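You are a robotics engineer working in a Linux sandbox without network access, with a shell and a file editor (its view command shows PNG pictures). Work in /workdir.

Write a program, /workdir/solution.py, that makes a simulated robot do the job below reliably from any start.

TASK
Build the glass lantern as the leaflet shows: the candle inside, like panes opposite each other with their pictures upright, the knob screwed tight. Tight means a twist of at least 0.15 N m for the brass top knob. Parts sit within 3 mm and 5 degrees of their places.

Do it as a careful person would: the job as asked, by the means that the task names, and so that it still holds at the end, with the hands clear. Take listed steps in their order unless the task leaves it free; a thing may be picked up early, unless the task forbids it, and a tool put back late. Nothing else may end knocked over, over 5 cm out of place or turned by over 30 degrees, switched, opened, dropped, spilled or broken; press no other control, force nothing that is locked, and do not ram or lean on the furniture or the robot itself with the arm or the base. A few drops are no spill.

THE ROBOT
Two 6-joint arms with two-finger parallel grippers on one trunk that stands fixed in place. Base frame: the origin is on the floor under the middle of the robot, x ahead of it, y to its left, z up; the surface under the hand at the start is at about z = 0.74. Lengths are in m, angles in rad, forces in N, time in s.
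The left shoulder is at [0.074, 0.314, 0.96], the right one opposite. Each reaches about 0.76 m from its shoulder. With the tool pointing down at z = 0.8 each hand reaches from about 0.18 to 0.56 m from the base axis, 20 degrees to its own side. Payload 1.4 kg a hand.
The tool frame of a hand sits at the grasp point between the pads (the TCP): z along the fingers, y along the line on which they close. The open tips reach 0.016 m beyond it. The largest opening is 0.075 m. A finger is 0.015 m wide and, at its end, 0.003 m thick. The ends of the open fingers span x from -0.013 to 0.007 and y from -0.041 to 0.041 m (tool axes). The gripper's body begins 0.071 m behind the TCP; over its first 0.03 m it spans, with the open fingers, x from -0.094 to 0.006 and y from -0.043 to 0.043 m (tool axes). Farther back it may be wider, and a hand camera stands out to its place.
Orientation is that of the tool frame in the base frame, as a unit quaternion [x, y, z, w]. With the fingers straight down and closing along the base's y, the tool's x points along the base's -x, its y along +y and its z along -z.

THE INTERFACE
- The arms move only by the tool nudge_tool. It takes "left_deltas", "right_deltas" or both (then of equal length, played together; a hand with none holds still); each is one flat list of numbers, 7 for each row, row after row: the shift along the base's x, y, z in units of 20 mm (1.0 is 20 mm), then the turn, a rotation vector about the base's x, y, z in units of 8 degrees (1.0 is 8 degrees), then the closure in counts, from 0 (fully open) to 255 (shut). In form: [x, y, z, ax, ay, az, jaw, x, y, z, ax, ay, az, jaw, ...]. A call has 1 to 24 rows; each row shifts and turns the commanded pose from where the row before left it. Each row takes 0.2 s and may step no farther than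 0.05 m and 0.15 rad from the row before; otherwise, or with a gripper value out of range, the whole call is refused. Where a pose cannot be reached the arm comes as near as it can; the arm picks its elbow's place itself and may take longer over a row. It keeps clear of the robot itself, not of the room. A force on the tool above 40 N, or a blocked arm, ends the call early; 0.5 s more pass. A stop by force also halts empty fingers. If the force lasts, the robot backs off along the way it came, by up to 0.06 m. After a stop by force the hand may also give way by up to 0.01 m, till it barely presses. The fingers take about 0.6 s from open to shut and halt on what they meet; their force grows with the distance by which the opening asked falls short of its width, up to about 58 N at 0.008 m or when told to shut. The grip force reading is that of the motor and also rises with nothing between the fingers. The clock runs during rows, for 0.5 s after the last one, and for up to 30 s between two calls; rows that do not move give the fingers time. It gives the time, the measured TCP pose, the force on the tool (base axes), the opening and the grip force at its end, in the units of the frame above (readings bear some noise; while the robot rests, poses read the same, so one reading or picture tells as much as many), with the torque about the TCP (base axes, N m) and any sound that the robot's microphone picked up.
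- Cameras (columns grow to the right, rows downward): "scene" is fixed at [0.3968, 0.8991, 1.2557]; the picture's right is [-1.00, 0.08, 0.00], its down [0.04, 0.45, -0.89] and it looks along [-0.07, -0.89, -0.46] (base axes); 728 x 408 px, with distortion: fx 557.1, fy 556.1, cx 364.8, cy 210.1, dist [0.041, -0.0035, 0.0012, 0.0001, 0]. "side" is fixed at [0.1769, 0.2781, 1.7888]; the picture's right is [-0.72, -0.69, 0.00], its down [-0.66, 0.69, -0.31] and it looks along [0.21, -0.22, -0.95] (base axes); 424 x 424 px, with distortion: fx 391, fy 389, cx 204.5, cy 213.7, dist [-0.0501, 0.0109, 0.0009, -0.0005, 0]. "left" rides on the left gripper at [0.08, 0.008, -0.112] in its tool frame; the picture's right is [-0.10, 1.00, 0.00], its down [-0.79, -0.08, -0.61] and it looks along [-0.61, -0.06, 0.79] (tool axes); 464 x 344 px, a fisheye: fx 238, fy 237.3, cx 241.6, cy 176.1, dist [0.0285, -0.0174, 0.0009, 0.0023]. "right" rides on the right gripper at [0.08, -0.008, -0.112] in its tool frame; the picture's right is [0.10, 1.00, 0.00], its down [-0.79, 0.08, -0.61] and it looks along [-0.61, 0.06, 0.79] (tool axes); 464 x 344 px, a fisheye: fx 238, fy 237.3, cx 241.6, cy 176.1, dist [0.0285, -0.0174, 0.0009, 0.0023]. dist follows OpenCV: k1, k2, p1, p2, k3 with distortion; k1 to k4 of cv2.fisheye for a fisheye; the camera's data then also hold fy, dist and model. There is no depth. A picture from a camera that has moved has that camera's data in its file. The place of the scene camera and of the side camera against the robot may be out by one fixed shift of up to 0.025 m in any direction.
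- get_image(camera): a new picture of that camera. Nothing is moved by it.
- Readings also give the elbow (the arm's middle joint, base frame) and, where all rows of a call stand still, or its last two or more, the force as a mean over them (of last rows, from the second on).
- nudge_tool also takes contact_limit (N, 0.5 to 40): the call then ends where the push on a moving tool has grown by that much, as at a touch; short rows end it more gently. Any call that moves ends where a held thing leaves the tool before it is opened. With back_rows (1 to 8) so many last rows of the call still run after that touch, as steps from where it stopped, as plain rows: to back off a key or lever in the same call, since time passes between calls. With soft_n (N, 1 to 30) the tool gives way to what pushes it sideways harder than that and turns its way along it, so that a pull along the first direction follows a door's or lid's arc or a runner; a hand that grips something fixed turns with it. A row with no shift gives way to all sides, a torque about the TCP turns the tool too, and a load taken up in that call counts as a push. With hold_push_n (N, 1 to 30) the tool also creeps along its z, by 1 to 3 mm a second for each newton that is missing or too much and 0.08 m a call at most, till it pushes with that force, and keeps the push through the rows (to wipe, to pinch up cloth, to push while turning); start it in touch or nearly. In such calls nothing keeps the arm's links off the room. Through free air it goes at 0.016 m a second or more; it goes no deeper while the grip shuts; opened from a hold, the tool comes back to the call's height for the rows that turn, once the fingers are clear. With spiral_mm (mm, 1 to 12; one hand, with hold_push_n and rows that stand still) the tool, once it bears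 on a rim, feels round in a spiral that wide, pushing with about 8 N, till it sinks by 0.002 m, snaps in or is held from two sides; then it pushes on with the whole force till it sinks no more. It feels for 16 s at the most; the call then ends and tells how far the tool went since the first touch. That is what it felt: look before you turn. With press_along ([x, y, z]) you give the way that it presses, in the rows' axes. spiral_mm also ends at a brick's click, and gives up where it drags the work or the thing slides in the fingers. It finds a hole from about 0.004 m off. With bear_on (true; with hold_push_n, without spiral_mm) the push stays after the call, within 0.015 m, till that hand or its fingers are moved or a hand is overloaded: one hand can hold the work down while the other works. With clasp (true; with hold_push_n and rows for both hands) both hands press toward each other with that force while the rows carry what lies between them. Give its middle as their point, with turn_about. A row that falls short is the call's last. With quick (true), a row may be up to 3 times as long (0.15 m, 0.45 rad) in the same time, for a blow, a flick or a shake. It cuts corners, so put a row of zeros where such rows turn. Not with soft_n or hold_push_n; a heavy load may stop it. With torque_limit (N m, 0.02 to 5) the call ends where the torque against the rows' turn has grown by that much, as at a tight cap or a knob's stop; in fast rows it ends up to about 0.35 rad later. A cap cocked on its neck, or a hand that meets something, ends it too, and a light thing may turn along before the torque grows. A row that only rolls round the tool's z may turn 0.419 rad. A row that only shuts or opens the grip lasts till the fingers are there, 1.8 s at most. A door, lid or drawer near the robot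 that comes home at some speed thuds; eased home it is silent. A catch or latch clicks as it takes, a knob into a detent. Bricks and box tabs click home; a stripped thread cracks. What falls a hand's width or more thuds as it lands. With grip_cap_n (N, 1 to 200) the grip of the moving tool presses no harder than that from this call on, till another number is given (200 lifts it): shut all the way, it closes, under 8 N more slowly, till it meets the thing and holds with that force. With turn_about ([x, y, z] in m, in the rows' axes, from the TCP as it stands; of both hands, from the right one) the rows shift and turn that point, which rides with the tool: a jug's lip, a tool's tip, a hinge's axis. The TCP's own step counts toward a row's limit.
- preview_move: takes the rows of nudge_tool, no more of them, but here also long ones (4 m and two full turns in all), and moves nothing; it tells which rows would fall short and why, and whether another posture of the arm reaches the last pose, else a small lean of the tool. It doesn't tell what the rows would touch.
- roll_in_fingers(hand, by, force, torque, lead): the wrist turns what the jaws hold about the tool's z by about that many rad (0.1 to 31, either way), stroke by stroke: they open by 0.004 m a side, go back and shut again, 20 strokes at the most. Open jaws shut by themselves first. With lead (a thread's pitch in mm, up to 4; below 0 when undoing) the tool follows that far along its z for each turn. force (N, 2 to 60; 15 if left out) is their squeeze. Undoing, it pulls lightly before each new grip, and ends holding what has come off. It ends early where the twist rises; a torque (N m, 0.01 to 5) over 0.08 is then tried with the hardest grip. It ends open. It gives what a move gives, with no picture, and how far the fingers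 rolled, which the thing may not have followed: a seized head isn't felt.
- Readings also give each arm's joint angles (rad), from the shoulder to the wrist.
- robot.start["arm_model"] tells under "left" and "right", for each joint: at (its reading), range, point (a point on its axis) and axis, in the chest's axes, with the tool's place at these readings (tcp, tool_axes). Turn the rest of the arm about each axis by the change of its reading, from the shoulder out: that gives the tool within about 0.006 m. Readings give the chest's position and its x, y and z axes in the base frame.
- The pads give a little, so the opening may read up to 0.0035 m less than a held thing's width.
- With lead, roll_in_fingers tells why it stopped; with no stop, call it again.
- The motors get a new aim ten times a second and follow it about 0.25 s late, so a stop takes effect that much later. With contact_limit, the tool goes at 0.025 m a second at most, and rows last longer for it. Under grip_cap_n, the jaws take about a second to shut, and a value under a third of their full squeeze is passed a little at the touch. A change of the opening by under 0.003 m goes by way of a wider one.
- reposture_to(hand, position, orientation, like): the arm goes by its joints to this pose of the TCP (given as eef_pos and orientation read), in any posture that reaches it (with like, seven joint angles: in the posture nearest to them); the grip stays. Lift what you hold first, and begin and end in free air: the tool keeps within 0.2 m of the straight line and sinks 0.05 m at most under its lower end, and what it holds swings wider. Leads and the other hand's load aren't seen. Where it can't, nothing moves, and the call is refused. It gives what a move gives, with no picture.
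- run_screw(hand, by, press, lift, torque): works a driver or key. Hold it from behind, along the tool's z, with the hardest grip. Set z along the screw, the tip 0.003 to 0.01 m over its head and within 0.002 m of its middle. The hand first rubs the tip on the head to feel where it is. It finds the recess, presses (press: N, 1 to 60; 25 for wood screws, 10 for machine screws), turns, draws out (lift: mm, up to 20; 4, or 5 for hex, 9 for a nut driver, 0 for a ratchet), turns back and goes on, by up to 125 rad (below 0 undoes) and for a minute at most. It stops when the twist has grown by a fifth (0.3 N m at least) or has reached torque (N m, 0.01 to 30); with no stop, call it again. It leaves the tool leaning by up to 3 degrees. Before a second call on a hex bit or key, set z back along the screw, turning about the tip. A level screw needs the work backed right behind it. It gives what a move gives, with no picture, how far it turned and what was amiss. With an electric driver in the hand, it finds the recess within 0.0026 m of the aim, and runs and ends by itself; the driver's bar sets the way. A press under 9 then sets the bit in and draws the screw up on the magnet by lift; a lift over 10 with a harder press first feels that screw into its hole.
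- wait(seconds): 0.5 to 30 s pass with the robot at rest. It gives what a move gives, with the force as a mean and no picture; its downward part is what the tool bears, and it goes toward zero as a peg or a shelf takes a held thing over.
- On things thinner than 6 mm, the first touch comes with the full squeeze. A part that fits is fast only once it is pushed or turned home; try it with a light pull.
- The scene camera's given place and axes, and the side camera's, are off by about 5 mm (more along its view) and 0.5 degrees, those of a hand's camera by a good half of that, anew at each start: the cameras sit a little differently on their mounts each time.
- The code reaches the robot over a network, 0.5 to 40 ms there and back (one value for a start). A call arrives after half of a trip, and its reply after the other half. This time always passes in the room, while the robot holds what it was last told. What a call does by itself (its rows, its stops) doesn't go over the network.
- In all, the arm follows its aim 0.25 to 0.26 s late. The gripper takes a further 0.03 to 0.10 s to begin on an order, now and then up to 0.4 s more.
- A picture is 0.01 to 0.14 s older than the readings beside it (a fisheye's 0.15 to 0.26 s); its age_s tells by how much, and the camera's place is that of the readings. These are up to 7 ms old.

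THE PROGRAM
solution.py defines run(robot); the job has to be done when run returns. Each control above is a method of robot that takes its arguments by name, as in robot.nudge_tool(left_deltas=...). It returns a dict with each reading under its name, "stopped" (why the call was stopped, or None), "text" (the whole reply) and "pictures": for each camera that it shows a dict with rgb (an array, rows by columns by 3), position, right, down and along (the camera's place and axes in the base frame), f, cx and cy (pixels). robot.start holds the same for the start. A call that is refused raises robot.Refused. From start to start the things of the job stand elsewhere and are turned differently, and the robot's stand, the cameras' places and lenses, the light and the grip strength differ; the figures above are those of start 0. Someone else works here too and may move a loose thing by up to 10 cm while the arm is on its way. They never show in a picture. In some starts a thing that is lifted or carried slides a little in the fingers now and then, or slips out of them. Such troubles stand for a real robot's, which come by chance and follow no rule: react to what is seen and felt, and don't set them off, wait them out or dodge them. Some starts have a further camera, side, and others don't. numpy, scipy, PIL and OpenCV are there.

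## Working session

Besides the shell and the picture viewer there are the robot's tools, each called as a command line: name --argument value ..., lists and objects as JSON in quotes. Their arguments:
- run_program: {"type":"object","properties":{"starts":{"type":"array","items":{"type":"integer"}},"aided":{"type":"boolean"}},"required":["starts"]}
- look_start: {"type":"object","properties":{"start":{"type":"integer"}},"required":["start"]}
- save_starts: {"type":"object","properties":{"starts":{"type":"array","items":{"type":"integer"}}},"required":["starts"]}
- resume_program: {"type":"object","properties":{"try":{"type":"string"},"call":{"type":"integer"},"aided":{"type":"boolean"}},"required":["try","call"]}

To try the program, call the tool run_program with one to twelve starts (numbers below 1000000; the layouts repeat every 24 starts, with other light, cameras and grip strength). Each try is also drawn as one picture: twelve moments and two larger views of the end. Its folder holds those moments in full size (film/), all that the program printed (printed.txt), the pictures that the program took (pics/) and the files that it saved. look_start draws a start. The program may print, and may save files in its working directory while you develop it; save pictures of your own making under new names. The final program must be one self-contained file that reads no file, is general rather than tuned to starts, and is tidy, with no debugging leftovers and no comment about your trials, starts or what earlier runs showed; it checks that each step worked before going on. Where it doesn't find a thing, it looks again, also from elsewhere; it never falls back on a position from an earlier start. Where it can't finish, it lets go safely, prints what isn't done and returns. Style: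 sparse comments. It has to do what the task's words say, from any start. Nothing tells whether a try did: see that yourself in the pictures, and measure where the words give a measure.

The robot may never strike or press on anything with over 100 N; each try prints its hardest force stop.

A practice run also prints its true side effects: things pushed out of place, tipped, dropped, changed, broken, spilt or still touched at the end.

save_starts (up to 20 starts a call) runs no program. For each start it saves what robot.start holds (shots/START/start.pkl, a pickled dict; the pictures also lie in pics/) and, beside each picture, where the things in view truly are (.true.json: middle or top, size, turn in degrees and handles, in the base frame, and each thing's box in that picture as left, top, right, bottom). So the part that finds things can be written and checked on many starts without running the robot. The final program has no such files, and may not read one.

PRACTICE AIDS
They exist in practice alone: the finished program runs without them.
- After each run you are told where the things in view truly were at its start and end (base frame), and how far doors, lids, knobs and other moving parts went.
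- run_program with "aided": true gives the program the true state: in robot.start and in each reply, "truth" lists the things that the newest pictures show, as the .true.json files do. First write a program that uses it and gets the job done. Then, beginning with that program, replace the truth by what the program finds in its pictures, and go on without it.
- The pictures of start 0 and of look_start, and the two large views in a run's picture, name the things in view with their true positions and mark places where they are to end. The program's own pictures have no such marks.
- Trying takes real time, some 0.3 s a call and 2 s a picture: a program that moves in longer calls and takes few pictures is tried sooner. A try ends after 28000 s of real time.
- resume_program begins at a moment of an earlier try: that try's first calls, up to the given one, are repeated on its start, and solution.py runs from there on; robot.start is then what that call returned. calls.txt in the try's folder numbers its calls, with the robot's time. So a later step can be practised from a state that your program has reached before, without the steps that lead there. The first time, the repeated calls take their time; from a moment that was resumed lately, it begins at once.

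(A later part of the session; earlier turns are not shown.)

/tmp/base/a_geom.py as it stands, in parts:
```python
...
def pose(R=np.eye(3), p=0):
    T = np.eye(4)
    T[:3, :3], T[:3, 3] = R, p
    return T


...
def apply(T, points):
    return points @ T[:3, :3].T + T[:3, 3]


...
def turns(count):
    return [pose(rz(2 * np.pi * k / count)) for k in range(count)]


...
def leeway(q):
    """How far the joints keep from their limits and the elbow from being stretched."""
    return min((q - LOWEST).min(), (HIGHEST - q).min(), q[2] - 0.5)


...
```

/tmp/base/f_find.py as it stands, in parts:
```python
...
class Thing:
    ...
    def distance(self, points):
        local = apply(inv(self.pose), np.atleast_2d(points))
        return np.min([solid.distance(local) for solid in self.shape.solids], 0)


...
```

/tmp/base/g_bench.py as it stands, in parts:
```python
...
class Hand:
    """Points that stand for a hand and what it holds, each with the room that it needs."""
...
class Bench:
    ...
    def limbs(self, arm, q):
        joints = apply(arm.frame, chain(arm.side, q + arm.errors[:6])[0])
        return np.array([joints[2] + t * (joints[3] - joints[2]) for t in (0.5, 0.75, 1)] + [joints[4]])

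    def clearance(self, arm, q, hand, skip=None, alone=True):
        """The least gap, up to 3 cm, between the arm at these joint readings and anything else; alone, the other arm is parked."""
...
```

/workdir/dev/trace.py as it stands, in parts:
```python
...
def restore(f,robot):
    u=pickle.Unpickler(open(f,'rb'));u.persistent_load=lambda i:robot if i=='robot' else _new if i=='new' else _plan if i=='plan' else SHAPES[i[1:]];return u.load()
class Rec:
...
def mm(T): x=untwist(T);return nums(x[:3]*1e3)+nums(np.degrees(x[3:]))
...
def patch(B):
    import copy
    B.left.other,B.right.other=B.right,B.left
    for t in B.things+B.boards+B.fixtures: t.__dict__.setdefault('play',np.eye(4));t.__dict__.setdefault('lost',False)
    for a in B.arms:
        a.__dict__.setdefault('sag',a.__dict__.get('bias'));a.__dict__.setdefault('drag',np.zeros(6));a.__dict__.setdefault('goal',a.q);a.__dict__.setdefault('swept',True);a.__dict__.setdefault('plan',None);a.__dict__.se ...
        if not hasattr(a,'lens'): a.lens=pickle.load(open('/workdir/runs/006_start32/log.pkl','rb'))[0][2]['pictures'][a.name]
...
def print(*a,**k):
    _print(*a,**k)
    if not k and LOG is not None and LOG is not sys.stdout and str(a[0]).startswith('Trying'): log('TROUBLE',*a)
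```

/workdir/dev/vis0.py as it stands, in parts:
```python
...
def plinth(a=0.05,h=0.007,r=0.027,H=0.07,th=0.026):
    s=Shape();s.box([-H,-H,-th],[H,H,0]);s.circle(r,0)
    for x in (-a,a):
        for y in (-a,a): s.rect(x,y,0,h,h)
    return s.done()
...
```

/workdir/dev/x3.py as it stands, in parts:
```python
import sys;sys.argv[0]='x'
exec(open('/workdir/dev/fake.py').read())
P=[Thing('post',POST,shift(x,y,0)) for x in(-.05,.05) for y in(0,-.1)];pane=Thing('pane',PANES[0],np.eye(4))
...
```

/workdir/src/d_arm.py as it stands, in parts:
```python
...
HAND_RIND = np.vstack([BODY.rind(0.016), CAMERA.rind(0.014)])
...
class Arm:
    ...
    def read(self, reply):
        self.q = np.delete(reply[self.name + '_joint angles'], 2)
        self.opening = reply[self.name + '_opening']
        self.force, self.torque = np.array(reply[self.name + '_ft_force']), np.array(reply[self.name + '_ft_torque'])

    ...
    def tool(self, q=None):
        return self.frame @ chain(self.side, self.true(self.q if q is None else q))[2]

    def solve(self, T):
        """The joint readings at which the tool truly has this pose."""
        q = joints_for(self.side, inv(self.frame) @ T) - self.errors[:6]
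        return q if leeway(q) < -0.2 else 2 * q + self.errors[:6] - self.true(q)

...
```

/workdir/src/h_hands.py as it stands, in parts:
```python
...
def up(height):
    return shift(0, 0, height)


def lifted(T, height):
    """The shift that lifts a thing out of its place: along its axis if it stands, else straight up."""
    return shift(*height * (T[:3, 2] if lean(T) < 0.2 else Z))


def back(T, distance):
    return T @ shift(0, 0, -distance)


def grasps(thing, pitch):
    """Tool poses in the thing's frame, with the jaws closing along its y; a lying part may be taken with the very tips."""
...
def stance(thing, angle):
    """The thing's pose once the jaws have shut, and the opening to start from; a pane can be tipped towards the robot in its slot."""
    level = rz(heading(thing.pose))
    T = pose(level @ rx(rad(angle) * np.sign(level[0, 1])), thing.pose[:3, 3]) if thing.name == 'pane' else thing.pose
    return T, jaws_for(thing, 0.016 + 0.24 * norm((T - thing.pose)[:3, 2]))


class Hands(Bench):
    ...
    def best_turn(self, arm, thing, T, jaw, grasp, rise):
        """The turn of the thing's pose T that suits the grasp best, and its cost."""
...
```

```bash
cd /workdir; cat src/j_job.py; cat dev/mk.sh dev/sm.sh dev/lg.sh dev/cfg.json
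```

```text
# ---------------------------------------------------------------- the job

YAWS = rad(np.arange(0, 90, 15))


class Builder(Fitter):
    def reach(self, arm, thing, T, pitches):
        """How easily the arm brings the thing down to T, obstacles aside."""
        rise = max(HOLDS[thing.name].entry + HOVER, HOLDS[thing.name].approach)
        return max(min(leeway(arm.solve(up(h) @ T @ S @ grasps(thing, pitch)[0])) for h in (0, rise)) - abs(pitch) / 400
                   for pitch in pitches for S in turns(min(4, thing.shape.folds)))

    def stroke(self, x, y):
        """How far a hand could turn above the knob of a lantern that stood here."""
        above, grasp = shift(x, y, TABLE + THREAD + HOLDS['knob'].approach) @ KNOB_SEAT, grasps(self.knob, 0)[0]
        runs = (itertools.groupby(2 * [leeway(arm.solve(above @ S @ grasp)) > 0.04 for S in turns(18)]) for arm in self.arms)
        return max(sum(run) for _, run in itertools.chain(*runs)) * np.pi / 9

    def in_way(self, thing, site):
        """How far the thing keeps from the plinth's edge, were the plinth at the site."""
        outline = apply(inv(site) @ thing.pose, thing.shape.rind)[:, :2]
        return abs(outline).max(1).min() - 0.07

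    def sites(self):
        """Places for the lantern with room around them and within easy reach, the best first."""
        found, small, stroke = [], [self.cup, self.candle, self.cowl, self.knob], functools.cache(self.stroke)
        for x, y, yaw in itertools.product(np.arange(0.25, 0.44, 0.015), np.arange(-0.09, 0.22, 0.015), YAWS):
            T = pose(rz(yaw), [x, y, TABLE])
            room = min(0.03, apply(T, PLINTH.hull)[:, 0].min() - self.depth[0] + 0.015, self.in_way(self.roof, T))
            room = min([room] + [self.in_way(board, T) for board in self.boards if room > 0.008])
            if room > 0.008 and stroke(x, y):
                ease = min(self.reach(self.left, self.panes[0], T @ seat, (0, -20, -40)) for seat in PANE_SEATS)
                ease = min(ease, self.reach(self.right, self.roof, T @ ROOF_SEAT, (0, -20, 20)), 0.2) + 0.05 * min(stroke(x, y), 3)
                crowd = [thing for thing in small if self.in_way(thing, T) < 0.022]
                ease += 0.15 * np.sin(2 * yaw)  # set corner first, all walls face the watching hand
                found.append((ease + 2 * room - 0.03 * len(crowd) - 0.03 * norm((T - self.plinth.pose)[:3, 3]), crowd, T))
        return sorted(found, key=lambda item: -item[0])

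    def spots(self, thing, site):
        """Free level places for a part, those that both arms reach best first."""
        found, radius = [], 0.07 if thing.shape is POST else thing.shape.bounds[1][0]
        for x, y in itertools.product(np.arange(self.depth[0] + radius + 0.025, 0.56, 0.02), np.arange(-0.45, 0.3, 0.02)):
            place = np.array([x, y, TABLE + 0.011])
            rack, board = (board.distance(place - 0.005 * Z)[0] for board in self.boards)
            inside = (self.boards[1].shape.bounds[1] - abs(apply(inv(self.boards[1].pose), place)))[:2].min()
            room = min(other.distance(place + 0.008 * Z)[0] for other in self.things + self.fixtures[1:] if other is not thing)
            room = min(room, rack, abs(apply(inv(site), place)[:2]).max() - 0.09, board + 0.01 if inside < 0 else inside + 0.02) - radius
            if room > 0.022:
                cost = max(np.hypot(x - 0.06, y - 0.3), np.hypot(x - 0.06, y + 0.3)) - min(room, 0.05)
                found.append((cost, shift(x, y, TABLE + 0.012 * (inside > 0))))
        return [T for _, T in sorted(found, key=lambda item: item[0])]

    def fetch(self, thing, goal, rise, pitches=PITCHES):
        """Picks the thing up with a grasp that suits the goal too, or returns None if there is no such grasp."""
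        for arm in self.arms:
            if arm.held not in (None, thing):
                self.set_down(arm, arm.plan.start)
        for _ in range(5):
            if arm := self.holder(thing):
                askew = thing.shape.folds > 4 and norm(untwist(arm.grip @ arm.plan.grasp) * [1, 1, 1, 0.05, 0.05, 0.05]) > 0.007
                grasp = up(0.003) @ inv(arm.grip) if askew else arm.plan.grasp
                end = self.best_turn(arm, thing, goal, jaws_for(thing, 0.016), grasp, rise)[1]
                return None if end is None else arm.plan._replace(end=end)
            plan = self.plan(thing, goal, rise, pitches)
            if plan is None:
                return None
            self.pick(thing, plan)
        raise Trouble('the %s keeps moving' % thing.name)

    def stage(self, thing, site, suits=lambda: True):
        """Moves the thing to a free spot: one that suits, or else one from which more can be done."""
        def stands_up():
            return suits() or thing.shape.folds > 4 and self.plan(thing, spots[0], LIFT)

        spots = [T for T in self.spots(thing, site) if norm((T - thing.pose)[:3, 3]) > 0.05]
        spots = spots[:20] + spots[20::max(1, len(spots) // 40)]
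        upright = thing.shape.folds > 4 and bool(self.holder(thing) or self.plan(thing, thing.pose, LIFT))
        rounds = [(spots, PITCHES, suits), (spots, PITCHES, lambda: True)] * upright
        if lean(thing.pose) > 1:
            rounds.append(([T @ S @ lying(thing.shape) for T in spots[::3] for S in turns(8)], ACROSS, stands_up))
        for goals, pitches, good in rounds:
            for T in goals:
                thing.pose, was = T, thing.pose
                worthwhile, thing.pose = good(), was
                plan = worthwhile and self.fetch(thing, T, LIFT, pitches)
                if plan:
                    return self.set_down(plan.arm, plan.end)
        raise Trouble('there is no way to carry the %s' % thing.name)

    def place_plinth(self):
        """Clears a site and moves the plinth there; both arms then take their bearings on it."""
        sites, options = self.sites(), []
        for yaw in YAWS:
            for worth, crowd, site in [option for option in sites if abs(heading(option[2]) - yaw) < 0.01][:4]:
                if self.plan(self.plinth, site, LIFT):
                    options.append((worth - 0.02 * self.choose_sides(site)[0], crowd, site))
                    break
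        if not options:
            raise Trouble('there is no place for the lantern')
        _, crowd, site = max(options, key=lambda option: option[0])
        for thing in crowd:
            self.stage(thing, site)
        plan = self.fetch(self.plinth, site, LIFT)
        if plan is None:
            raise Trouble('there is no way to carry the plinth')
        self.set_down(plan.arm, plan.end)
        for view in self.look_at(self.left, [self.plinth], 0.26, 3) + self.look_at(self.right, [self.plinth], 0.26, 2):
            view.place()
            fit = search([view], PLINTH, [self.plinth.pose], 0.01, [0.01] * 3 + [0.05] * 3, self.others(self.plinth))
            if fit.match > 0.75:
                self.calibration.add(view, self.plinth, fit)
        self.sides, self.placed = self.choose_sides(self.plinth.pose)[1], True

    def bring(self, thing, seat):
        """Picks the part up for its seat, by way of free spots where one grasp will not do."""
        pitches = (0,) if thing is self.knob else PITCHES + (60, -60, 70, -70) * (thing.shape is POST)
        task = thing, self.plinth.pose @ seat, HOLDS[thing.name].entry + HOVER, pitches
        for _ in range(4):
            plan = self.fetch(*task)
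            if plan:
                return plan
            self.stage(thing, self.plinth.pose, lambda: self.plan(*task))
        raise Trouble('there is no way to carry the %s' % thing.name)

    def fit_in(self, thing, seat):
        seat = aligned(seat, inv(self.plinth.pose) @ thing.pose, thing.shape.folds)
        if self.sits(thing, seat):
            self.proven += (thing,)
        else:
            if thing.name in ('pane', 'roof'):
                self.true_walls()
            thing.seat, plan = None, self.bring(thing, seat)
            arm, seat = plan.arm, aligned(seat, inv(self.plinth.pose) @ plan.end, thing.shape.folds)
            if not self.insert(arm, seat):
                if thing.shape.folds > 4:
                    self.stage(thing, self.plinth.pose)
                raise Trouble('the %s would not go in' % thing.name)
            self.proven = ()
            if thing is not self.knob:
                self.let_go(arm, jaws_for(thing, 0.012))
                thing.pose = self.plinth.pose @ seat
                if not self.sits(thing, seat, [arm.look()] + [arm.other.look() for _ in range(thing.name in WATCHED)]):
                    thing.lose('does not sit in its place')
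        thing.seat, thing.pose = seat, self.plinth.pose @ seat
        if thing is self.knob:
            self.screw()
        thing.done = True

    def choose_sides(self, site):
        """The cost and the seats of the easiest way to set the panes: like ones opposite, the one nearer the watching hand last."""
        def cost(order):
            hiding = sum((site @ PANE_SEATS[k])[1, 3] - site[1, 3] for i, k in enumerate(order) if (k + 2) % 4 in order[:i])
            return sum(plans[i][k].cost if plans[i][k] else 100 for i, k in enumerate(order)) + 10 * hiding

        things, self.things = self.things, []
        plans = [[self.plan(pane, site @ seat, HOLDS['pane'].entry + HOVER) for seat in PANE_SEATS] for pane in self.panes]
        self.things = things
        best = min((order for order in itertools.permutations(range(4))
                    if len({(pane.shape, k % 2) for pane, k in zip(self.panes, order)}) == 2), key=cost)
        return cost(best), [PANE_SEATS[k] for k in best]

    def agenda(self):
        """The leaflet's steps, in their order, each until it is done: what it is called and how it goes."""
        while not self.surveyed:
            yield 'finding the parts', self.survey
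        while not self.placed:
            yield 'the plinth', self.place_plinth
        parts = [(self.cup, CUP_SEAT), (self.candle, CANDLE_SEAT), *zip(self.posts, POST_SEATS), *zip(self.panes, self.sides),
                 (self.roof, ROOF_SEAT), (self.cowl, COWL_SEAT), (self.knob, KNOB_SEAT @ up(THREAD))]
        while todo := [(thing, seat) for thing, seat in parts if not thing.done]:
            yield 'the ' + todo[0][0].name, functools.partial(self.fit_in, *todo[0])

    def attempt(self, step):
        """Looks for whatever has gone astray, then takes the step."""
        self.disengage()
        for thing in self.things:
            if thing.lost:
                self.find(thing)
                self.set_plinth(self.plinth.pose)
        step()

    def build(self):
        """Works through the agenda; returns what could not be done, if anything."""
        failures = collections.Counter()
        for name, step in self.agenda():
            try:
                self.attempt(step)
            except Exception as trouble:
                failures.update([name, (name, str(trouble))])
                if failures[name] > 7 or failures[name, str(trouble)] > 3:
                    return '%s and all steps after it, as %s' % (name, trouble)
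                print('Trying again: %s.' % trouble)

    def withdraw(self):
        """Puts back whatever is still held and takes the hands away."""
        for arm in sorted(self.arms, key=lambda arm: arm.held is not None):
            try:
                self.disengage()
                if arm.held:
                    self.set_down(arm, arm.plan.start)
                self.park(arm)
            except Exception as trouble:
                print('The %s hand is not clear: %s.' % (arm.name, trouble))


def run(robot):
    builder = Builder(robot)
    undone = builder.build()
    builder.withdraw()
    print('Not done: %s.' % undone if undone else 'The lantern is built and its knob is tight.')
#!/bin/bash
# usage: mk.sh until [extra files]
cd /workdir; echo "{\"until\": ${1:-99}}" > dev/cfg.json; shift
cat src/*.py dev/trace.py "$@" > solution.py; python -m py_compile solution.py
#!/bin/bash
# usage: sm.sh first last : summary of runs
for d in /workdir/runs/*; do n=$(basename $d | cut -c1-3); if [ $((10#$n)) -ge $1 ] && [ $((10#$n)) -le ${2:-999} ]; then
echo "== $(basename $d) $(grep STEP $d/log.txt | awk '{printf "%s:%s ",$3,$8}')"; grep -E "TROUBLE|!!|Error|END [^N]" $d/log.txt | grep -v "torque grew" | sed 's/TROUBLE Trying again://; s/nudge_tool //' | cut -c1-${W:-130} | head -${N:-14}; fi; done
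#!/bin/bash
# usage: lg.sh RUN [grep -v pattern]
cat /workdir/runs/$1*/log.txt | grep -v -E "route |${2:-NOTHING}" | cut -c1-${W:-190}
{"until": 99}
```

```bash
cd /workdir; cat dev/trace.py; cat dev/fake.py; cat dev/tr.py; cat dev/ed.py
```

```text
# ================= dev only
import pickle,sys,os,time,glob,traceback,json
np.set_printoptions(precision=1,suppress=True,linewidth=220)
SHAPES={'plinth':PLINTH,'roof':ROOF,'post':POST,'rack':RACK,'board':BOARD,'pane0':PANES[0],'pane1':PANES[1],'cup':CUP,'candle':CANDLE,'cowl':COWL,'knob':KNOB}
TRUE={'lantern plinth':'plinth','lantern roof':'roof','pane board':'rack','roof board':'board','grooved post':'post','starfish pane':'pane','sand dollar pane':'pane','brass candle cup':'cup','stub candle':'candle','copper cowl':'cowl','brass top knob':'knob'}
CLASSES={c.__name__:c for c in(Thing,Arm,Calibration,View,Builder,Shape,Solid,Fit)}
def shape_name(s): return next((k for k,v in SHAPES.items() if v is s),None)
def _plan(*a): return Plan(*a)
def _new(n): return object.__new__(CLASSES[n])
class Pk(pickle.Pickler):
    def persistent_id(s,o):
        if isinstance(o,Rec): return 'robot'
        if isinstance(o,Shape) and shape_name(o): return 'S'+shape_name(o)
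        if o is _new: return 'new'
        if o is _plan: return 'plan'
    def reducer_override(s,o):
        if type(o).__name__=='Plan': return _plan,tuple(o)
        if type(o).__name__ in CLASSES:
            d=o.__dict__
            if isinstance(o,View): d={k:v for k,v in d.items() if k in('arm','q','opening','call')}
            return _new,(type(o).__name__,),d
        return NotImplemented
def restore(f,robot):
    u=pickle.Unpickler(open(f,'rb'));u.persistent_load=lambda i:robot if i=='robot' else _new if i=='new' else _plan if i=='plan' else SHAPES[i[1:]];return u.load()
class Rec:
    def __init__(s,robot): s._r=robot;s.start=robot.start;s.Refused=robot.Refused;s.n=0;s.last=robot.start;s.truth=[];s.moves=[]
    def __getattr__(s,n):
        f=getattr(s._r,n)
        def g(**k):
            r=f(**k);s.n+=1
            if n=='get_image': s.truth=r.get('truth') or []
            else:
                s.last=r;s.moves.append((s.n,n,k,{a:b for a,b in r.items() if a not in('pictures','truth')}))
                if r.get('stopped') or n!='nudge_tool' or any(w in r['text'] for w in('reach','sound','heard','click','thud')): log('  !!',n,r.get('stopped'),'|',' '.join(l for l in r['text'].split('\n') if not l.startswith(('left_','right_','chest','clock')))[:420])
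            return r
        return g
R=None;LOG=None;VIEWS=[];DRAWN=[]
def log(*a): print('%d'%R.n,*a,file=LOG,flush=True)
def err(t):
    c=[x for x in R.truth if TRUE.get(x['name'])==t.name]
    if not c: return ''
    m=apply(t.pose,np.array([0,0,{'plinth':.013,'roof':.029,'candle':.0185}.get(t.name,t.shape.middle[2])]));x=min(c,key=lambda x:norm(m-x['centre']))
    return 'err%s t%.0f/%d'%(nums((m-x['centre'])*1e3),np.degrees(lean(t.pose)),x['tilt'])
def nums(x): return '['+' '.join('%.1f'%v for v in x)+']'
def mm(T): x=untwist(T);return nums(x[:3]*1e3)+nums(np.degrees(x[3:]))
def terr(t):
    c=[x for x in R.truth if TRUE.get(x['name'])==t.name]
    if not c: return None,0
    m=apply(t.pose,np.array([0,0,{'plinth':.013,'roof':.029,'candle':.0185}.get(t.name,t.shape.middle[2])]));x=min(c,key=lambda x:norm(m-x['centre']));return (m-x['centre'])*1e3,x['tilt']
def rel(t):
    (a,k),(b,_)=terr(t),terr(B.plinth)
    return '' if a is None or b is None else 'rel%s t%d'%(nums((a-b)@(B.plinth.pose@SEAT)[:3,:3]),k)
def wrap(cls,name,after):
    f=getattr(cls,name,None)
    if f is None: return
    def g(s,*a,**k):
        t=time.process_time();r=f(s,*a,**k);after(s,r,time.process_time()-t,*a,**k);return r
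    setattr(cls,name,g)
def drawn(v,t,T=None): DRAWN.append((v.call,shape_name(t.shape),inv(v.tool)@(t.pose if T is None else T)))
def w_look(s,v,dt):
    v.call=R.n;VIEWS.append(dict(call=R.n,side=s.side,q=v.q,opening=v.opening,errors=s.errors,mount=s.mount,tint=s.tint,truth=R.truth,held=s.held and s.held.name,grip=s.grip,tool=v.tool,other_hand=[x[1:] for x in v.other_hand],things=[(t.name,shape_name(t.shape),t.pose) for t in B.things+B.boards],pic=dict(f=v.focal[0],fy=v.focal[1],cx=v.centre[0],cy=v.centre[1],dist=v.dist[:-1][::-1])))
wrap(Arm,'look',w_look)
_search=search
def search(*a,**k):
    global LASTFIT
    LASTFIT=_search(*a,**k);return LASTFIT
def w_resight(s,r,dt,t,views,*a,**k): views and drawn(views[-1],t,LASTFIT.pose);log('  resight',t.name,r,'m%.2f f%.2f n%d'%(LASTFIT.match,LASTFIT.fill,LASTFIT.count),err(t),'%.1fs'%dt)
wrap(Builder,'resight',w_resight)
def w_held(s,f,dt,arm,vs,*a,**k):
    t=arm.held;[drawn(v,t) for v in vs];g='m%d n%d g'%(f.match*100,f.count)+mm(inv(arm.grip)@pose(DOWN))
    if SEAT is None: log('  held',t.name,g,'op%.1f'%(arm.opening*1e3),err(t))
    else: log('  work',WORK,'off'+mm(inv(s.target(t,SEAT))@t.pose),rel(t),g)
wrap(Builder,'sight_held',w_held)
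_work=Builder.sight_work
def sight_work(s,views,*a,**k):
    global WORK
    try: return _work(s,views,*a,**k)
    finally:
        sights,M,C=s.debug;del s.debug
        for v,sh,links,_ in sights: DRAWN.append((v.call,shape_name(sh),inv(v.tool)@functools.reduce(np.matmul,[l.pose for l in links[2*(v is not views[0]):]])))
        WORK=' | '.join(' '.join('%d'%(m*100) if c>15 else '-' for m,c in zip(*x)) for x in zip(M,C))
        if SEAT is None or s.plinth.lost: log('  work',WORK,err(s.plinth))
Builder.sight_work=sight_work
SEAT=None;_insert=Builder.insert
def insert(s,arm,seat,*a,**k):
    global SEAT
    SEAT=seat;log(' insert',arm.held.name)
    try: r=_insert(s,arm,seat,*a,**k)
    finally: SEAT=None
    log(' inserted',arm.held and mm(inv(s.plinth.pose@seat)@arm.held.pose),'F',arm.force);SEAT=None;return r
Builder.insert=insert
def w_slide(s,r,dt,T,*a,**k):
    if SEAT is not None and s.held is not None and a and a[0]<.0045: log('    slide',mm(inv(B.plinth.pose@SEAT)@s.held.pose),'aim z %.1f'%((inv(B.plinth.pose@SEAT)@T@s.grip)[2,3]*1e3),'F',s.force)
wrap(Arm,'slide',w_slide)
_pick=Builder.pick
def pick(s,t,p): log(' pick',t.name,'%s cost %.2f pitch %.0f lean %s'%(p.arm.name,p.cost,np.degrees(np.arctan2(-p.grasp[0,2],-p.grasp[2,2])),p.lean));return _pick(s,t,p)
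Builder.pick=pick
def w_misfit(s,r,dt,t,seat,views):
    for v in views: drawn(v,t,LASTF.pose)
    log('  misfit',t.name,'m%.2f n%d'%(LASTF.match,LASTF.count),mm(inv(s.target(t,seat))@LASTF.pose),'true',truerel(t,seat))
wrap(Builder,'misfit',w_misfit)
wrap(Builder,'leaning_pane',lambda s,r,dt:log('  leaning',r and s.panes.index(r),'%.1fs'%dt,'true',[x['tilt'] for x in R.truth if x['name']=='grooved post']))
wrap(Builder,'caught',lambda s,r,dt,a:log('  caught',r))
def w_Fit(s,*a,**k):
    global LASTF
    LASTF=s
wrap(Fit,'__init__',w_Fit)
wrap(Builder,'locate',lambda s,r,dt,t,v:log('  locate',t.name,r,len(v),err(t),'%.1fs'%dt))
wrap(Builder,'set_down',lambda s,r,dt,a,g:log('  set down at',nums(g[:3,3]*1e3)))
def truerel(t,seat):
    c=[x for x in R.truth if TRUE.get(x['name'])==t.name];p=[x for x in R.truth if x['name']=='lantern plinth']
    if not c or not p: return ''
    m=apply(seat,np.array([0,0,{'roof':.029,'candle':.0185}.get(t.name,t.shape.middle[2])-.013]));m=B.plinth.pose[:3,:3]@m+p[0]['centre'];x=min(c,key=lambda x:norm(m-x['centre']));return nums((x['centre']-m)*1e3)+' t%d'%x['tilt']
def w_follow(s,r,dt,path,loaded=False,**k):
    if 'torque_limit' in k or k.get('rest')==3: log('    turn',r,len(path),'T %.2f'%s.torque[2])
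wrap(Arm,'follow',w_follow)
_follow=Arm.follow
def follow(s,path,loaded=False,**k):
    q0,d0=s.q,s.drag;r=_follow(s,path,loaded,**k);FOLLOW.append((R.n,s.side,loaded,len(path),q0,d0,s.goal,s.aim,s.drag,s.q,s.force,bool(s.held)));return r
FOLLOW=[];Arm.follow=follow
wrap(Builder,'route',lambda s,r,dt,*a:(len(r)>1 or dt>1) and log('  route',len(r),'%.1fs'%dt))
wrap(Builder,'sites',lambda s,r,dt,*a,**k:log(' sites',len(r),[('%.2f'%x[0],[t.name for t in x[1]],mm(x[-1])) for x in r[:1]],'%.1fs'%dt))
def patch(B):
    import copy
    B.left.other,B.right.other=B.right,B.left
    for t in B.things+B.boards+B.fixtures: t.__dict__.setdefault('play',np.eye(4));t.__dict__.setdefault('lost',False)
    for a in B.arms:
        a.__dict__.setdefault('sag',a.__dict__.get('bias'));a.__dict__.setdefault('drag',np.zeros(6));a.__dict__.setdefault('goal',a.q);a.__dict__.setdefault('swept',True);a.__dict__.setdefault('plan',None);a.__dict__.setdefault('engaged',False);a.__dict__.setdefault('sighted',None)
        if not hasattr(a,'lens'): a.lens=pickle.load(open('/workdir/runs/006_start32/log.pkl','rb'))[0][2]['pictures'][a.name]
def run(robot):
    global R,LOG,B
    cv2.setNumThreads(1);R=Rec(robot);LOG=open('log.txt','w');cfg=json.load(open('/workdir/dev/cfg.json'));first=0
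    key=lambda r:np.r_[r['left_joint angles'],r['right_joint angles']]
    if robot.start['clock']>0:
        I=[pickle.load(open(f,'rb')) for f in glob.glob('/workdir/dev/states/*.idx')];i=min(I,key=lambda i:norm(i['key']-key(robot.start))+abs(i['clock']-robot.start['clock'])*1e-4)
        assert norm(i['key']-key(robot.start))<.02
        B=restore(i['file'],R);patch(B);R.n=i['call'];first=i['step'];log('RESUMED',i['file'],norm(i['key']-key(robot.start)))
    else: B=Builder(R)
    k=-1
    def attempt(s,step):
        nonlocal k
        k=s.surveyed+s.placed+sum(t.done for t in s.things)
        if k>=cfg['until']: raise KeyboardInterrupt
        t0=time.process_time()
        try: _attempt(s,step)
        except Exception as e:
            if not isinstance(e,Trouble): log('Error',traceback.format_exc()[-900:])
            raise
        k=s.surveyed+s.placed+sum(t.done for t in s.things)-1;f=os.path.abspath('state%d.pkl'%(k+1))
        Pk(open(f,'wb')).dump(B);call=R.moves[-1][0]
        pickle.dump(dict(file=f,key=key(R.last),clock=R.last['clock'],call=call,step=k+1),open('/workdir/dev/states/%s_%d.idx'%(os.path.basename(os.getcwd()),k+1),'wb'))
        log('STEP',k,'done; resume at call',call,'clock %.0f cpu %.0f'%(R.last['clock'],time.process_time()-t0))
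        if k==0: log(*[t.name+' '+err(t)+' LOST'*t.lost+';' for t in B.things if t.name not in('post','pane')])
    _attempt=Builder.attempt;Builder.attempt=attempt
    try:
        if robot.start['clock']>0 and not hasattr(B,'placed'):
            B.surveyed,B.placed=True,first>1;B.sides=B.choose_sides(B.plinth.pose)[1]
            for t in B.things: t.done=t.seat is not None;t.arm=None
        r=B.build();B.withdraw();print('FAILED %d %s'%(k,r) if r else 'ended');log('END',r)
    except BaseException as e:
        log(traceback.format_exc()[-900:]);print('FAILED',k,repr(e));Pk(open('statefail.pkl','wb')).dump(B)
    finally: pickle.dump((VIEWS,DRAWN,R.moves),open('trace.pkl','wb'));pickle.dump(FOLLOW,open('follow.pkl','wb'))
_print=print
def print(*a,**k):
    _print(*a,**k)
    if not k and LOG is not None and LOG is not sys.stdout and str(a[0]).startswith('Trying'): log('TROUBLE',*a)
# offline planning check from saved survey states: python dev/fake.py RUN_DIR...
import sys,pickle,os,numpy as np
os.makedirs('/tmp/fake',exist_ok=True);os.chdir('/tmp/fake')
exec(open('/workdir/solution.py').read())
def surveyed(d):
    global R,LOG,B
    LOG=open('/dev/null','w')
    if d.isdigit():
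        f=f'/workdir/dev/sv_{d}';os.makedirs(f,exist_ok=True)
        if not os.path.exists(f+'/state1.pkl'):
            L=pickle.load(open(glob.glob(f'/workdir/runs/00[67]_start{d}/log.pkl')[0],'rb'));P=[];last=None
            for n,k,r in L:
                if n=='get_image': P.append((last,r))
                else: last=r
            class F:
                start=L[0][2];Refused=Exception
                def get_image(s,camera): l,r=P.pop(0);B.left.read(l);B.right.read(l);return r
            R=Rec(F());B=Builder(R);B.travel=lambda *a:None;B.inspect=lambda t:True;B.survey();del B.travel,B.inspect;Pk(open(f+'/state1.pkl','wb')).dump(B)
        d=f
    R=Rec(type('F',(),dict(start={},Refused=KeyError))());B=restore(d+'/state1.pkl',R);patch(B)
    for a in B.arms: a.q=a.aim=a.solve(spot(a,*PARKED))
    exec(os.environ.get('X',''),globals())
    return B
def dry(B):
    o=[]
    def pick(t,p): o.append('%s:%s%.0f%s/%.1f'%(t.name[:4],p.arm.name[0],np.degrees(np.arctan2(-p.grasp[0,2],-p.grasp[2,2]))+.01,'' if not p.lean else 'L%d'%p.lean,p.cost));B.cur=t;a=p.arm;a.held,a.plan,a.grip=t,p,inv(p.grasp)
    def sd(arm,g): arm.held=None;B.cur.pose=g;o.append('->%.2f,%.2f'%tuple(g[:2,3])+(',%.0f'%(np.degrees(heading(g))%90))*(B.cur is B.plinth))
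    def fit(t,seat):
        try: p=B.bring(t,seat)
        except Trouble as e: o.append('!!'+str(e));p=None
        if p and t.name in WATCHED:
            a=p.arm;a.held,a.grip,q0=t,inv(p.grasp),a.q;t.pose=up(HOLDS[t.name].entry+HOVER)@p.end;a.q=a.solve(t.pose@p.grasp);got=[]
            def tr(arm,T,alone=True): s=apply(inv(t.pose),(T@arm.mount)[:3,3]);got.append('w%.0f/%.0f'%(np.degrees(np.arctan2(abs(s[0]),abs(s[1]))),100*norm(s[:2])))
            B.travel=tr
            try: B.watch(a,aligned(seat,inv(B.plinth.pose)@p.end,t.shape.folds))
            except Trouble as e: got.append('!!nowatch')
            o.extend(got);a.held,a.q=None,q0
        if p: p.arm.held=None
        t.seat=seat;t.pose=B.plinth.pose@seat;t.done=True
        if t is B.knob and p:
            ok=[leeway(p.arm.solve(p.end@pose(rz(a))@p.grasp))>.06 for a in np.arange(-30,31)*.1];o.append('span%.1f'%(.1*sum(len(list(itertools.takewhile(bool,x))) for x in(ok[30:],ok[29::-1]))))
    B.pick,B.set_down,B.look_at,B.fit_in=pick,sd,lambda *a:[],fit
    B.surveyed,B.placed=True,False
    for t in B.things: t.done=False
    for k,(n,step) in enumerate(B.agenda()):
        try: step()
        except Trouble as e: o.append('!!'+str(e));break
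    return o
if 'fake' in sys.argv[0]:
  for d in sys.argv[1:]:
    B=surveyed(d);t0=time.time();o=dry(B);print(d[-2:],*o,'%.0fs'%(time.time()-t0))
# python dev/tr.py RUN out cols zoom box call...   overlays of fits on a run's pictures
import sys,types
exec(open('/workdir/dev/lib.py').read())
SH={'plinth':PLINTH,'roof':ROOF,'post':POST,'rack':RACK,'board':BOARD,'pane0':PANES[0],'pane1':PANES[1],'cup':CUP,'candle':CANDLE,'cowl':COWL,'knob':KNOB}
class Trace:
    def __init__(s,run):
        s.dir=glob.glob(f'/workdir/runs/{run}*')[0];V,s.drawn,s.moves=pickle.load(open(s.dir+'/trace.pkl','rb'));s.V={v['call']:v for v in V}
        F=[f for f in sorted(glob.glob(s.dir+'/pics/*.png'),key=lambda f:int(f.split('/')[-1].split('_')[0])) if not f.split('/')[-1].startswith('000_')];s.files=dict(zip(sorted(s.V),F[-len(V):]))
    def view(s,c):
        d=s.V[c];a=object.__new__(Arm);a.side=d['side'];a.set_errors(d['errors']);a.mount,a.tint,a.q,a.opening=d['mount'],d['tint'],d['q'],d['opening'];a.grip=d['grip'];a.other=types.SimpleNamespace(tool=lambda:d['other_hand'][2][0] if 'other_hand' in d else shift(9,9,9),opening=norm((d['other_hand'][0][0]-d['other_hand'][1][0])[:3,3]) if 'other_hand' in d else 0)
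        v=View(dict(d['pic'],rgb=cv2.imread(s.files[c])[...,::-1].copy()),a);v.things=[Thing(n,SH[k],T) for n,k,T in d['things']];v.truth=d['truth'];v.held=d['held'];v.call=c
        v.fits=[(SH[k],v.tool@T) for cc,k,T in s.drawn if cc==c];return v
if sys.argv[0].endswith('tr.py'):
    t=Trace(sys.argv[1]);z=float(sys.argv[4]);box=int(sys.argv[5]);ims=[];C=[(0,255,0),(255,0,255),(255,255,0),(0,0,255)]
    for c in sys.argv[6:]:
        v=t.view(int(c.rstrip('rc')));ims.append(draw(v,[] if c[-1]=='r' else [(sh,T,C[i%4],[x for x in v.things if norm(x.middle-apply(T,sh.middle))>.012 and x.name!='board']) for i,(sh,T) in enumerate(v.fits)],z,box))
    mont(ims,int(sys.argv[3]),'/workdir/v/'+sys.argv[2]+'.png',1,sys.argv[6:])
def sub(p,*pairs):
    p='/workdir/'+p;s=open(p).read()
    for a,b in pairs:
        assert s.count(a)==1,(p,a,s.count(a));s=s.replace(a,b)
    open(p,'w').write(s)
def between(p,a,b,new):
    p='/workdir/'+p;s=open(p).read();i=s.index(a);j=s.index(b,i+1) if b else len(s);open(p,'w').write(s[:i]+new+s[j:])
```

```bash
cd /workdir; dev/sm.sh 37; W=200 dev/lg.sh 037_start64 "work |held |send" | tail -50
```

```text
== 037_start55 0:50 1:90 2:137 3:164 4:204 5:238 6:272 7:315 8:355 9:401 10:446 11:497 12:553 13:584 14:736 
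103   !! stopped in row 8 (right hand): the held thing left the tool; the commanded pose is now the measured one | right joints al
104   !! wait None | 
104  the cup slipped out of the fingers.
== 037_start58 0:53 1:87 2:116 3:146 4:174 5:205 6:249 7:284 8:358 9:404 10:453 11:500 12:541 13:575 
592   !! stopped in row 9 (right hand): the held thing left the tool; the commanded pose is now the measured one | right joints al
593   !! wait None | 
593  the knob slipped out of the fingers.
718  the knob would not go in.
798  the knob would not go in.
882  the knob would not go in.
891   !! stopped in row 6 (left hand): the held thing left the tool; the commanded pose is now the measured one | left joints allo
892   !! wait None | 
892  the knob slipped out of the fingers.
992 END the knob and all steps after it, as the knob would not go in
== 037_start60 0:50 1:87 2:112 3:137 4:170 5:203 6:237 7:275 8:315 9:495 10:544 11:596 
350   !! None | left hand out of reach, approached as far as the arm can: row 13 (row 13: the arm would meet the other arm; short 
351   !! wait None | 
367   !! None | left hand out of reach, approached as far as the arm can: row 12 (row 12: the arm would meet the other arm; short 
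368   !! wait None | 
385   !! None | left hand out of reach, approached as far as the arm can: row 12 (row 12: the arm would meet the other arm; short 
386   !! wait None | 
411   !! None | left hand out of reach, approached as far as the arm can: row 12 (row 12: the arm would meet the other arm; short 
412   !! wait None | 
434   !! None | left hand out of reach, approached as far as the arm can: row 12 (row 12: the arm would meet the other arm; short 
435   !! wait None | 
452   !! None | left hand out of reach, approached as far as the arm can: row 11 (row 11: the arm would meet the other arm; short 
453   !! wait None | 
456  the pane would not go in.
623  the post does not show in its place.
== 037_start64 0:52 1:86 2:112 3:138 4:171 5:200 6:235 7:273 8:315 9:362 10:407 
415  there is no way to carry the pane.
420  there is no way to carry the pane.
426  there is no way to carry the pane.
433 END the pane and all steps after it, as there is no way to carry the pane
== 037_start65 0:52 1:87 2:117 3:154 4:188 5:222 6:269 7:308 8:359 9:404 10:455 11:518 12:558 13:596 14:726 
== 037_start66 0:83 1:114 2:155 3:188 4:228 5:261 6:294 7:330 8:404 9:454 10:498 11:546 12:589 13:623 14:777 
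34  the plinth or the roof does not show.
== 037_start67 0:51 1:84 2:113 3:138 4:169 5:199 6:242 7:286 8:328 9:378 10:425 11:477 12:517 13:545 14:678 
== 037_start68 0:52 1:83 2:114 3:141 4:175 5:206 6:238 7:272 8:312 9:355 10:396 11:446 12:487 13:518 14:664 
== 037_start69 0:52 1:86 2:111 3:143 4:173 5:205 6:239 7:269 8:317 9:367 10:423 11:472 12:509 13:547 14:700 
== 037_start70 0:53 1:107 2:135 3:162 4:192 5:225 6:268 7:305 8:348 9:392 10:446 11:493 12:534 13:588 14:899 
552  the cowl was missed.
== 037_start71 0:51 1:83 2:112 3:154 
157  the post is not where it was.
235  the post cannot be found.
306  the post cannot be found.
379  the post cannot be found.
452 END the post and all steps after it, as the post cannot be found
== 037_start72 0:52 1:102 2:129 3:163 4:193 5:226 6:259 7:295 8:334 9:380 10:422 11:465 12:515 13:543 14:675 
242   resight post True m0.86 f0.86 n116 err[3.3 0.4 -0.1] t0/0 0.1s
250  insert post
266     slide [0.2 -0.9 5.7][-0.1 -0.1 0.3] aim z 4.0 F [-0.2  0.3  0.1]
269     slide [0.4 -0.5 -0.3][-0.1 -0.2 0.0] aim z -5.0 F [ 0.4 -1.   3.1]
271  inserted [0.7 -0.1 0.3][-0.2 -0.2 0.0] F [ 0.4 -1.   3.1]
275   misfit post m0.74 n274 [0.5 -0.4 -0.3][-0.1 0.1 -1.0] true [-0.5 0.1 -0.1] t0
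275 STEP 7 done; resume at call 273 clock 419 cpu 5
275  pick pane left cost 0.99 pitch -20 lean 0
280   resight pane True m0.85 f0.72 n126 err[1.8 -1.6 -1.9] t4/4 0.1s
289  insert pane
299     slide [-0.4 -0.1 123.7][-0.1 0.2 -0.2] aim z 124.0 F [ 0.4 -0.6 -0.6]
302     slide [0.6 0.2 113.6][-0.1 0.2 -0.3] aim z 113.0 F [ 0.5 -1.  -2.1]
305     slide [0.8 0.3 60.4][-0.1 0.1 0.1] aim z 61.0 F [-0.1  0.  -0.1]
308     slide [0.6 -0.1 25.6][-0.2 0.1 -0.2] aim z 26.0 F [-1.5 -0.1 -0.1]
311     slide [-0.1 0.3 1.2][-0.0 0.0 -0.2] aim z -5.0 F [0.3 0.2 4.6]
313  inserted [-1.1 0.5 1.3][-0.0 -0.0 -0.1] F [0.3 0.2 4.6]
317   misfit pane m0.61 n28 [-0.0 0.7 -1.9][0.3 0.5 0.3] true [0.6 1.2 0.2] t0
317 STEP 8 done; resume at call 315 clock 481 cpu 5
323   leaning None 1.6s true [0, 0, 0, 0]
323  pick pane left cost 1.00 pitch -20 lean 0
326   resight pane True m0.87 f0.70 n126 err[1.9 -1.3 -1.5] t4/5 0.1s
332  insert pane
346     slide [0.0 -0.5 125.2][-0.3 -0.3 0.0] aim z 124.0 F [ 2.  -1.8  0.1]
349     slide [-0.4 0.5 114.6][-0.1 -0.2 0.1] aim z 113.0 F [-0.3 -0.8 -0.1]
352     slide [0.4 0.2 60.9][-0.2 -0.1 0.3] aim z 61.0 F [-0.1 -0.4 -0.7]
355     slide [-0.1 0.1 26.1][-0.0 -0.1 -0.1] aim z 26.0 F [-0.1 -0.1 -1.1]
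358     slide [-1.1 -0.2 1.2][-0.0 -0.2 -0.1] aim z -5.0 F [-1.4 -0.3  6.6]
360  inserted [-0.7 0.7 1.4][0.0 -0.2 -0.2] F [-1.4 -0.3  6.6]
364   misfit pane m0.94 n32 [-0.0 0.2 1.1][-0.8 0.1 -0.0] true [-1.0 0.9 -0.1] t0
364 STEP 9 done; resume at call 362 clock 556 cpu 7
369   leaning None 1.8s true [0, 0, 0, 0]
369  pick pane left cost 1.21 pitch -30 lean 0
372   resight pane True m0.85 f0.78 n126 err[2.9 -2.1 -1.1] t4/5 0.1s
380  insert pane
391     slide [-0.5 -0.6 124.0][-0.1 0.1 0.3] aim z 124.0 F [ 1.7 -0.9  0. ]
394     slide [0.1 0.4 114.2][-0.1 -0.0 0.2] aim z 113.0 F [ 0.8 -0.6 -0.5]
397     slide [0.1 0.2 62.9][0.3 -0.0 0.1] aim z 61.0 F [ 0.4  0.5 -0.3]
400     slide [-0.4 -1.1 24.0][-0.2 0.3 0.0] aim z 26.0 F [ 0.   0.5 -0.8]
403     slide [0.7 -0.7 1.6][-0.2 -0.2 -0.1] aim z -5.0 F [1.3 0.3 3.7]
405  inserted [-1.3 -0.6 1.5][-0.1 -0.1 0.1] F [1.3 0.3 3.7]
409   misfit pane m0.78 n20 [-0.0 0.3 0.3][-0.9 -0.8 0.2] true [-0.8 1.0 -0.3] t0
409 STEP 10 done; resume at call 407 clock 624 cpu 7
415   leaning None 2.3s true [0, 0, 0, 0]
415 TROUBLE Trying again: there is no way to carry the pane.
420   leaning None 1.9s true [0, 0, 0, 0]
420 TROUBLE Trying again: there is no way to carry the pane.
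426   leaning None 1.9s true [0, 0, 0, 0]
426 TROUBLE Trying again: there is no way to carry the pane.
431   leaning None 1.7s true [0, 0, 0, 0]
433 END the pane and all steps after it, as there is no way to carry the pane
```

```bash
cd /workdir; grep -m1 "would meet" runs/037_start60/log.txt; grep -c "would meet" runs/0[23]*/log.txt | grep -v ":0"; dev/mk.sh 99; cat > /tmp/t64.py <<'E'
import sys;sys.argv=['x']
exec(open('/workdir/dev/fake.py').read())
LOG=open('/dev/null','w')
R=Rec(type('F',(),dict(start={},Refused=KeyError))())
B=restore('/workdir/runs/037_start64/state11.pkl',R);patch(B)
print(mm(B.plinth.pose),[p.done for p in B.panes])
pane=B.panes[3];goal=B.plinth.pose@B.sides[3];print(mm(goal),mm(pane.pose))
for a in B.arms: print(a.name,np.degrees(a.errors[:6]))
for ang in (0,3,5,7):
  for pitch in (0,-10,-20,-30,-40):
    T,jaw=stance(pane,ang);g=grasps(pane,pitch)[0];a=B.left
    o=[]
    for S in turns(2):
        o.append('%.2f %.2f'%(leeway(a.solve(T@S@g)),leeway(a.solve(lifted(T,.025)@T@S@g))))
    o.append('|')
    for S in turns(2):
        o.append('%.2f %.2f %.2f'%(leeway(a.solve(goal@S@g)),leeway(a.solve(up(.145)@goal@S@g)),leeway(a.solve(back(goal@S@g,.042)))))
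    print(ang,pitch,'%.2f %.2f'%(B.best_turn(a,pane,T,jaw,g,.025)[0],B.best_turn(a,pane,goal,.019,g,.145)[0]),*o)
E
OMP_NUM_THREADS=1 python /tmp/t64.py
```

```text
350   !! nudge_tool None | left hand out of reach, approached as far as the arm can: row 13 (row 13: the arm would meet the other arm; short by 0.005 m and 0.0 rad) left joints allow a turn about the tool's z of: [1.047, 0.0]
runs/026_start38/log.txt:7
runs/034_start52/log.txt:1
runs/036_start57/log.txt:1
runs/037_start60/log.txt:6
[280.9 -44.3 739.7][0.3 -0.4 -14.7] [True, True, True, False]
[268.0 -92.7 765.3][-0.6 -0.5 165.3] [488.1 259.3 745.4][1.8 2.1 94.6]
left [ 0.2 -0.1  0.3 -5.1 -0.6 -3.1]
right [ 0.5 -0.   0.1 -0.9  2.7  2.3]
0 0 0.36 inf 0.30 0.29 0.35 0.26 | -0.21 -0.36 -0.21 0.22 -0.40 0.06
0 -10 0.35 inf 0.25 0.22 0.38 0.30 | -0.25 -0.53 -0.26 0.42 -0.31 0.29
0 -20 0.34 inf 0.19 0.14 0.41 0.33 | -0.31 -0.64 -0.45 0.41 0.02 0.39
0 -30 0.34 inf 0.12 0.05 0.44 0.35 | -0.50 -0.75 -0.56 0.38 0.26 0.34
0 -40 0.34 inf 0.02 -0.07 0.45 0.37 | -0.62 -0.86 -0.68 0.34 0.34 0.28
3 0 0.43 inf 0.30 0.30 0.46 0.38 | -0.21 -0.36 -0.21 0.22 -0.40 0.06
3 -10 0.43 inf 0.25 0.24 0.49 0.41 | -0.25 -0.53 -0.26 0.42 -0.31 0.29
3 -20 0.43 inf 0.18 0.18 0.52 0.44 | -0.31 -0.64 -0.45 0.41 0.02 0.39
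3 -30 0.43 inf 0.11 0.11 0.54 0.46 | -0.50 -0.75 -0.56 0.38 0.26 0.34
3 -40 0.43 inf 0.01 0.01 0.48 0.48 | -0.62 -0.86 -0.68 0.34 0.34 0.28
5 0 0.49 inf 0.30 0.30 0.53 0.45 | -0.21 -0.36 -0.21 0.22 -0.40 0.06
5 -10 0.49 inf 0.24 0.24 0.56 0.48 | -0.25 -0.53 -0.26 0.42 -0.31 0.29
5 -20 0.49 inf 0.18 0.18 0.59 0.51 | -0.31 -0.64 -0.45 0.41 0.02 0.39
5 -30 0.49 inf 0.10 0.10 0.61 0.54 | -0.50 -0.75 -0.56 0.38 0.26 0.34
5 -40 0.49 inf 0.00 0.00 0.48 0.48 | -0.62 -0.86 -0.68 0.34 0.34 0.28
7 0 0.55 inf 0.29 0.29 0.59 0.52 | -0.21 -0.36 -0.21 0.22 -0.40 0.06
7 -10 0.55 inf 0.24 0.24 0.63 0.55 | -0.25 -0.53 -0.26 0.42 -0.31 0.29
7 -20 0.55 inf 0.17 0.17 0.66 0.58 | -0.31 -0.64 -0.45 0.41 0.02 0.39
7 -30 0.55 inf 0.09 0.09 0.63 0.60 | -0.50 -0.75 -0.56 0.38 0.26 0.34
7 -40 0.56 inf -0.01 -0.01 0.48 0.48 | -0.62 -0.86 -0.68 0.34 0.34 0.28
```

```bash
cd /workdir; cat >> /tmp/t64.py <<'E'
for t in B.posts: print(mm(t.play))
for pitch in (-20,-30,-40):
    g=grasps(pane,pitch)[0];tool=goal@turns(2)[1]@g;hand=Hand(.019)
    for P in (tool,up(.01)@tool,back(tool,.042)):
        q=a.solve(P);pts=np.vstack([apply(a.tool(q),hand.points),B.limbs(a,q)])
        print(pitch,'%.1f'%(1e3*B.clearance(a,q,hand,pane)),[(t.name,round(1e3*(t.distance(pts)-hand.room).min(),1),int((t.distance(pts)-hand.room).argmin())) for t in B.things+B.boards+B.fixtures if (t.distance(pts)-hand.room).min()<.006],len(pts),len(HAND_RIND))
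E
OMP_NUM_THREADS=1 python /tmp/t64.py | tail -13; grep -h -B3 -m1 "would meet" runs/026_start38/log.txt runs/034_start52/log.txt runs/036_start57/log.txt | cut -c1-220
```

```text
[-0.0 0.5 0.0][-0.1 0.1 -2.0]
[-0.2 0.4 0.1][-0.3 -0.0 -0.2]
[-1.1 -0.2 -0.8][-0.3 -0.4 -0.6]
[-0.4 0.2 0.3][0.0 0.2 1.2]
-20 -3.4 [('trunk', np.float64(-3.4), 1068)] 1092 324
-20 -3.4 [('trunk', np.float64(-3.4), 1068)] 1092 324
-20 -17.6 [('trunk', np.float64(-17.6), 1068)] 1092 324
-30 -10.4 [('trunk', np.float64(-10.4), 1068)] 1092 324
-30 -10.4 [('trunk', np.float64(-10.4), 1068)] 1092 324
-30 -30.9 [('trunk', np.float64(-30.9), 1068)] 1092 324
-40 -12.2 [('trunk', np.float64(-12.2), 1068)] 1092 324
-40 -12.2 [('trunk', np.float64(-12.2), 1068)] 1092 324
-40 -33.1 [('trunk', np.float64(-33.1), 1068)] 1092 324
447   held roof m85 n314 g[-5.5 -0.2 33.3][0.2 -19.7 -0.0] op39.6 err[0.3 -0.4 0.5] t2/2
447  insert roof
447   route 3 0.1s
450   !! nudge_tool None | left hand out of reach, approached as far as the arm can: row 13 (row 13: the arm would meet the robot's body; short by 0.005 m and 0.035 rad) left joints allow a turn about the tool's z of: [0
--
572   route 2 0.1s
575   work 28 9 - 14 - - err[14.4 -12.2 -1.1] t0/0
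575 TROUBLE Trying again: the plinth is not where it was.
578   !! nudge_tool None | left hand out of reach, approached as far as the arm can: row 17 (row 17: the arm would meet the robot's body; short by 0.02 m and 0.122 rad) left joints allow a turn about the tool's z of: [0.
--
505  insert roof
505   route 2 0.1s
507   route 2 0.3s
508   !! nudge_tool None | left hand out of reach, approached as far as the arm can: row 18 (row 18: the arm would meet the robot's body; short by 0.003 m and 0.07 rad) left joints allow a turn about the tool's z of: [3.
```

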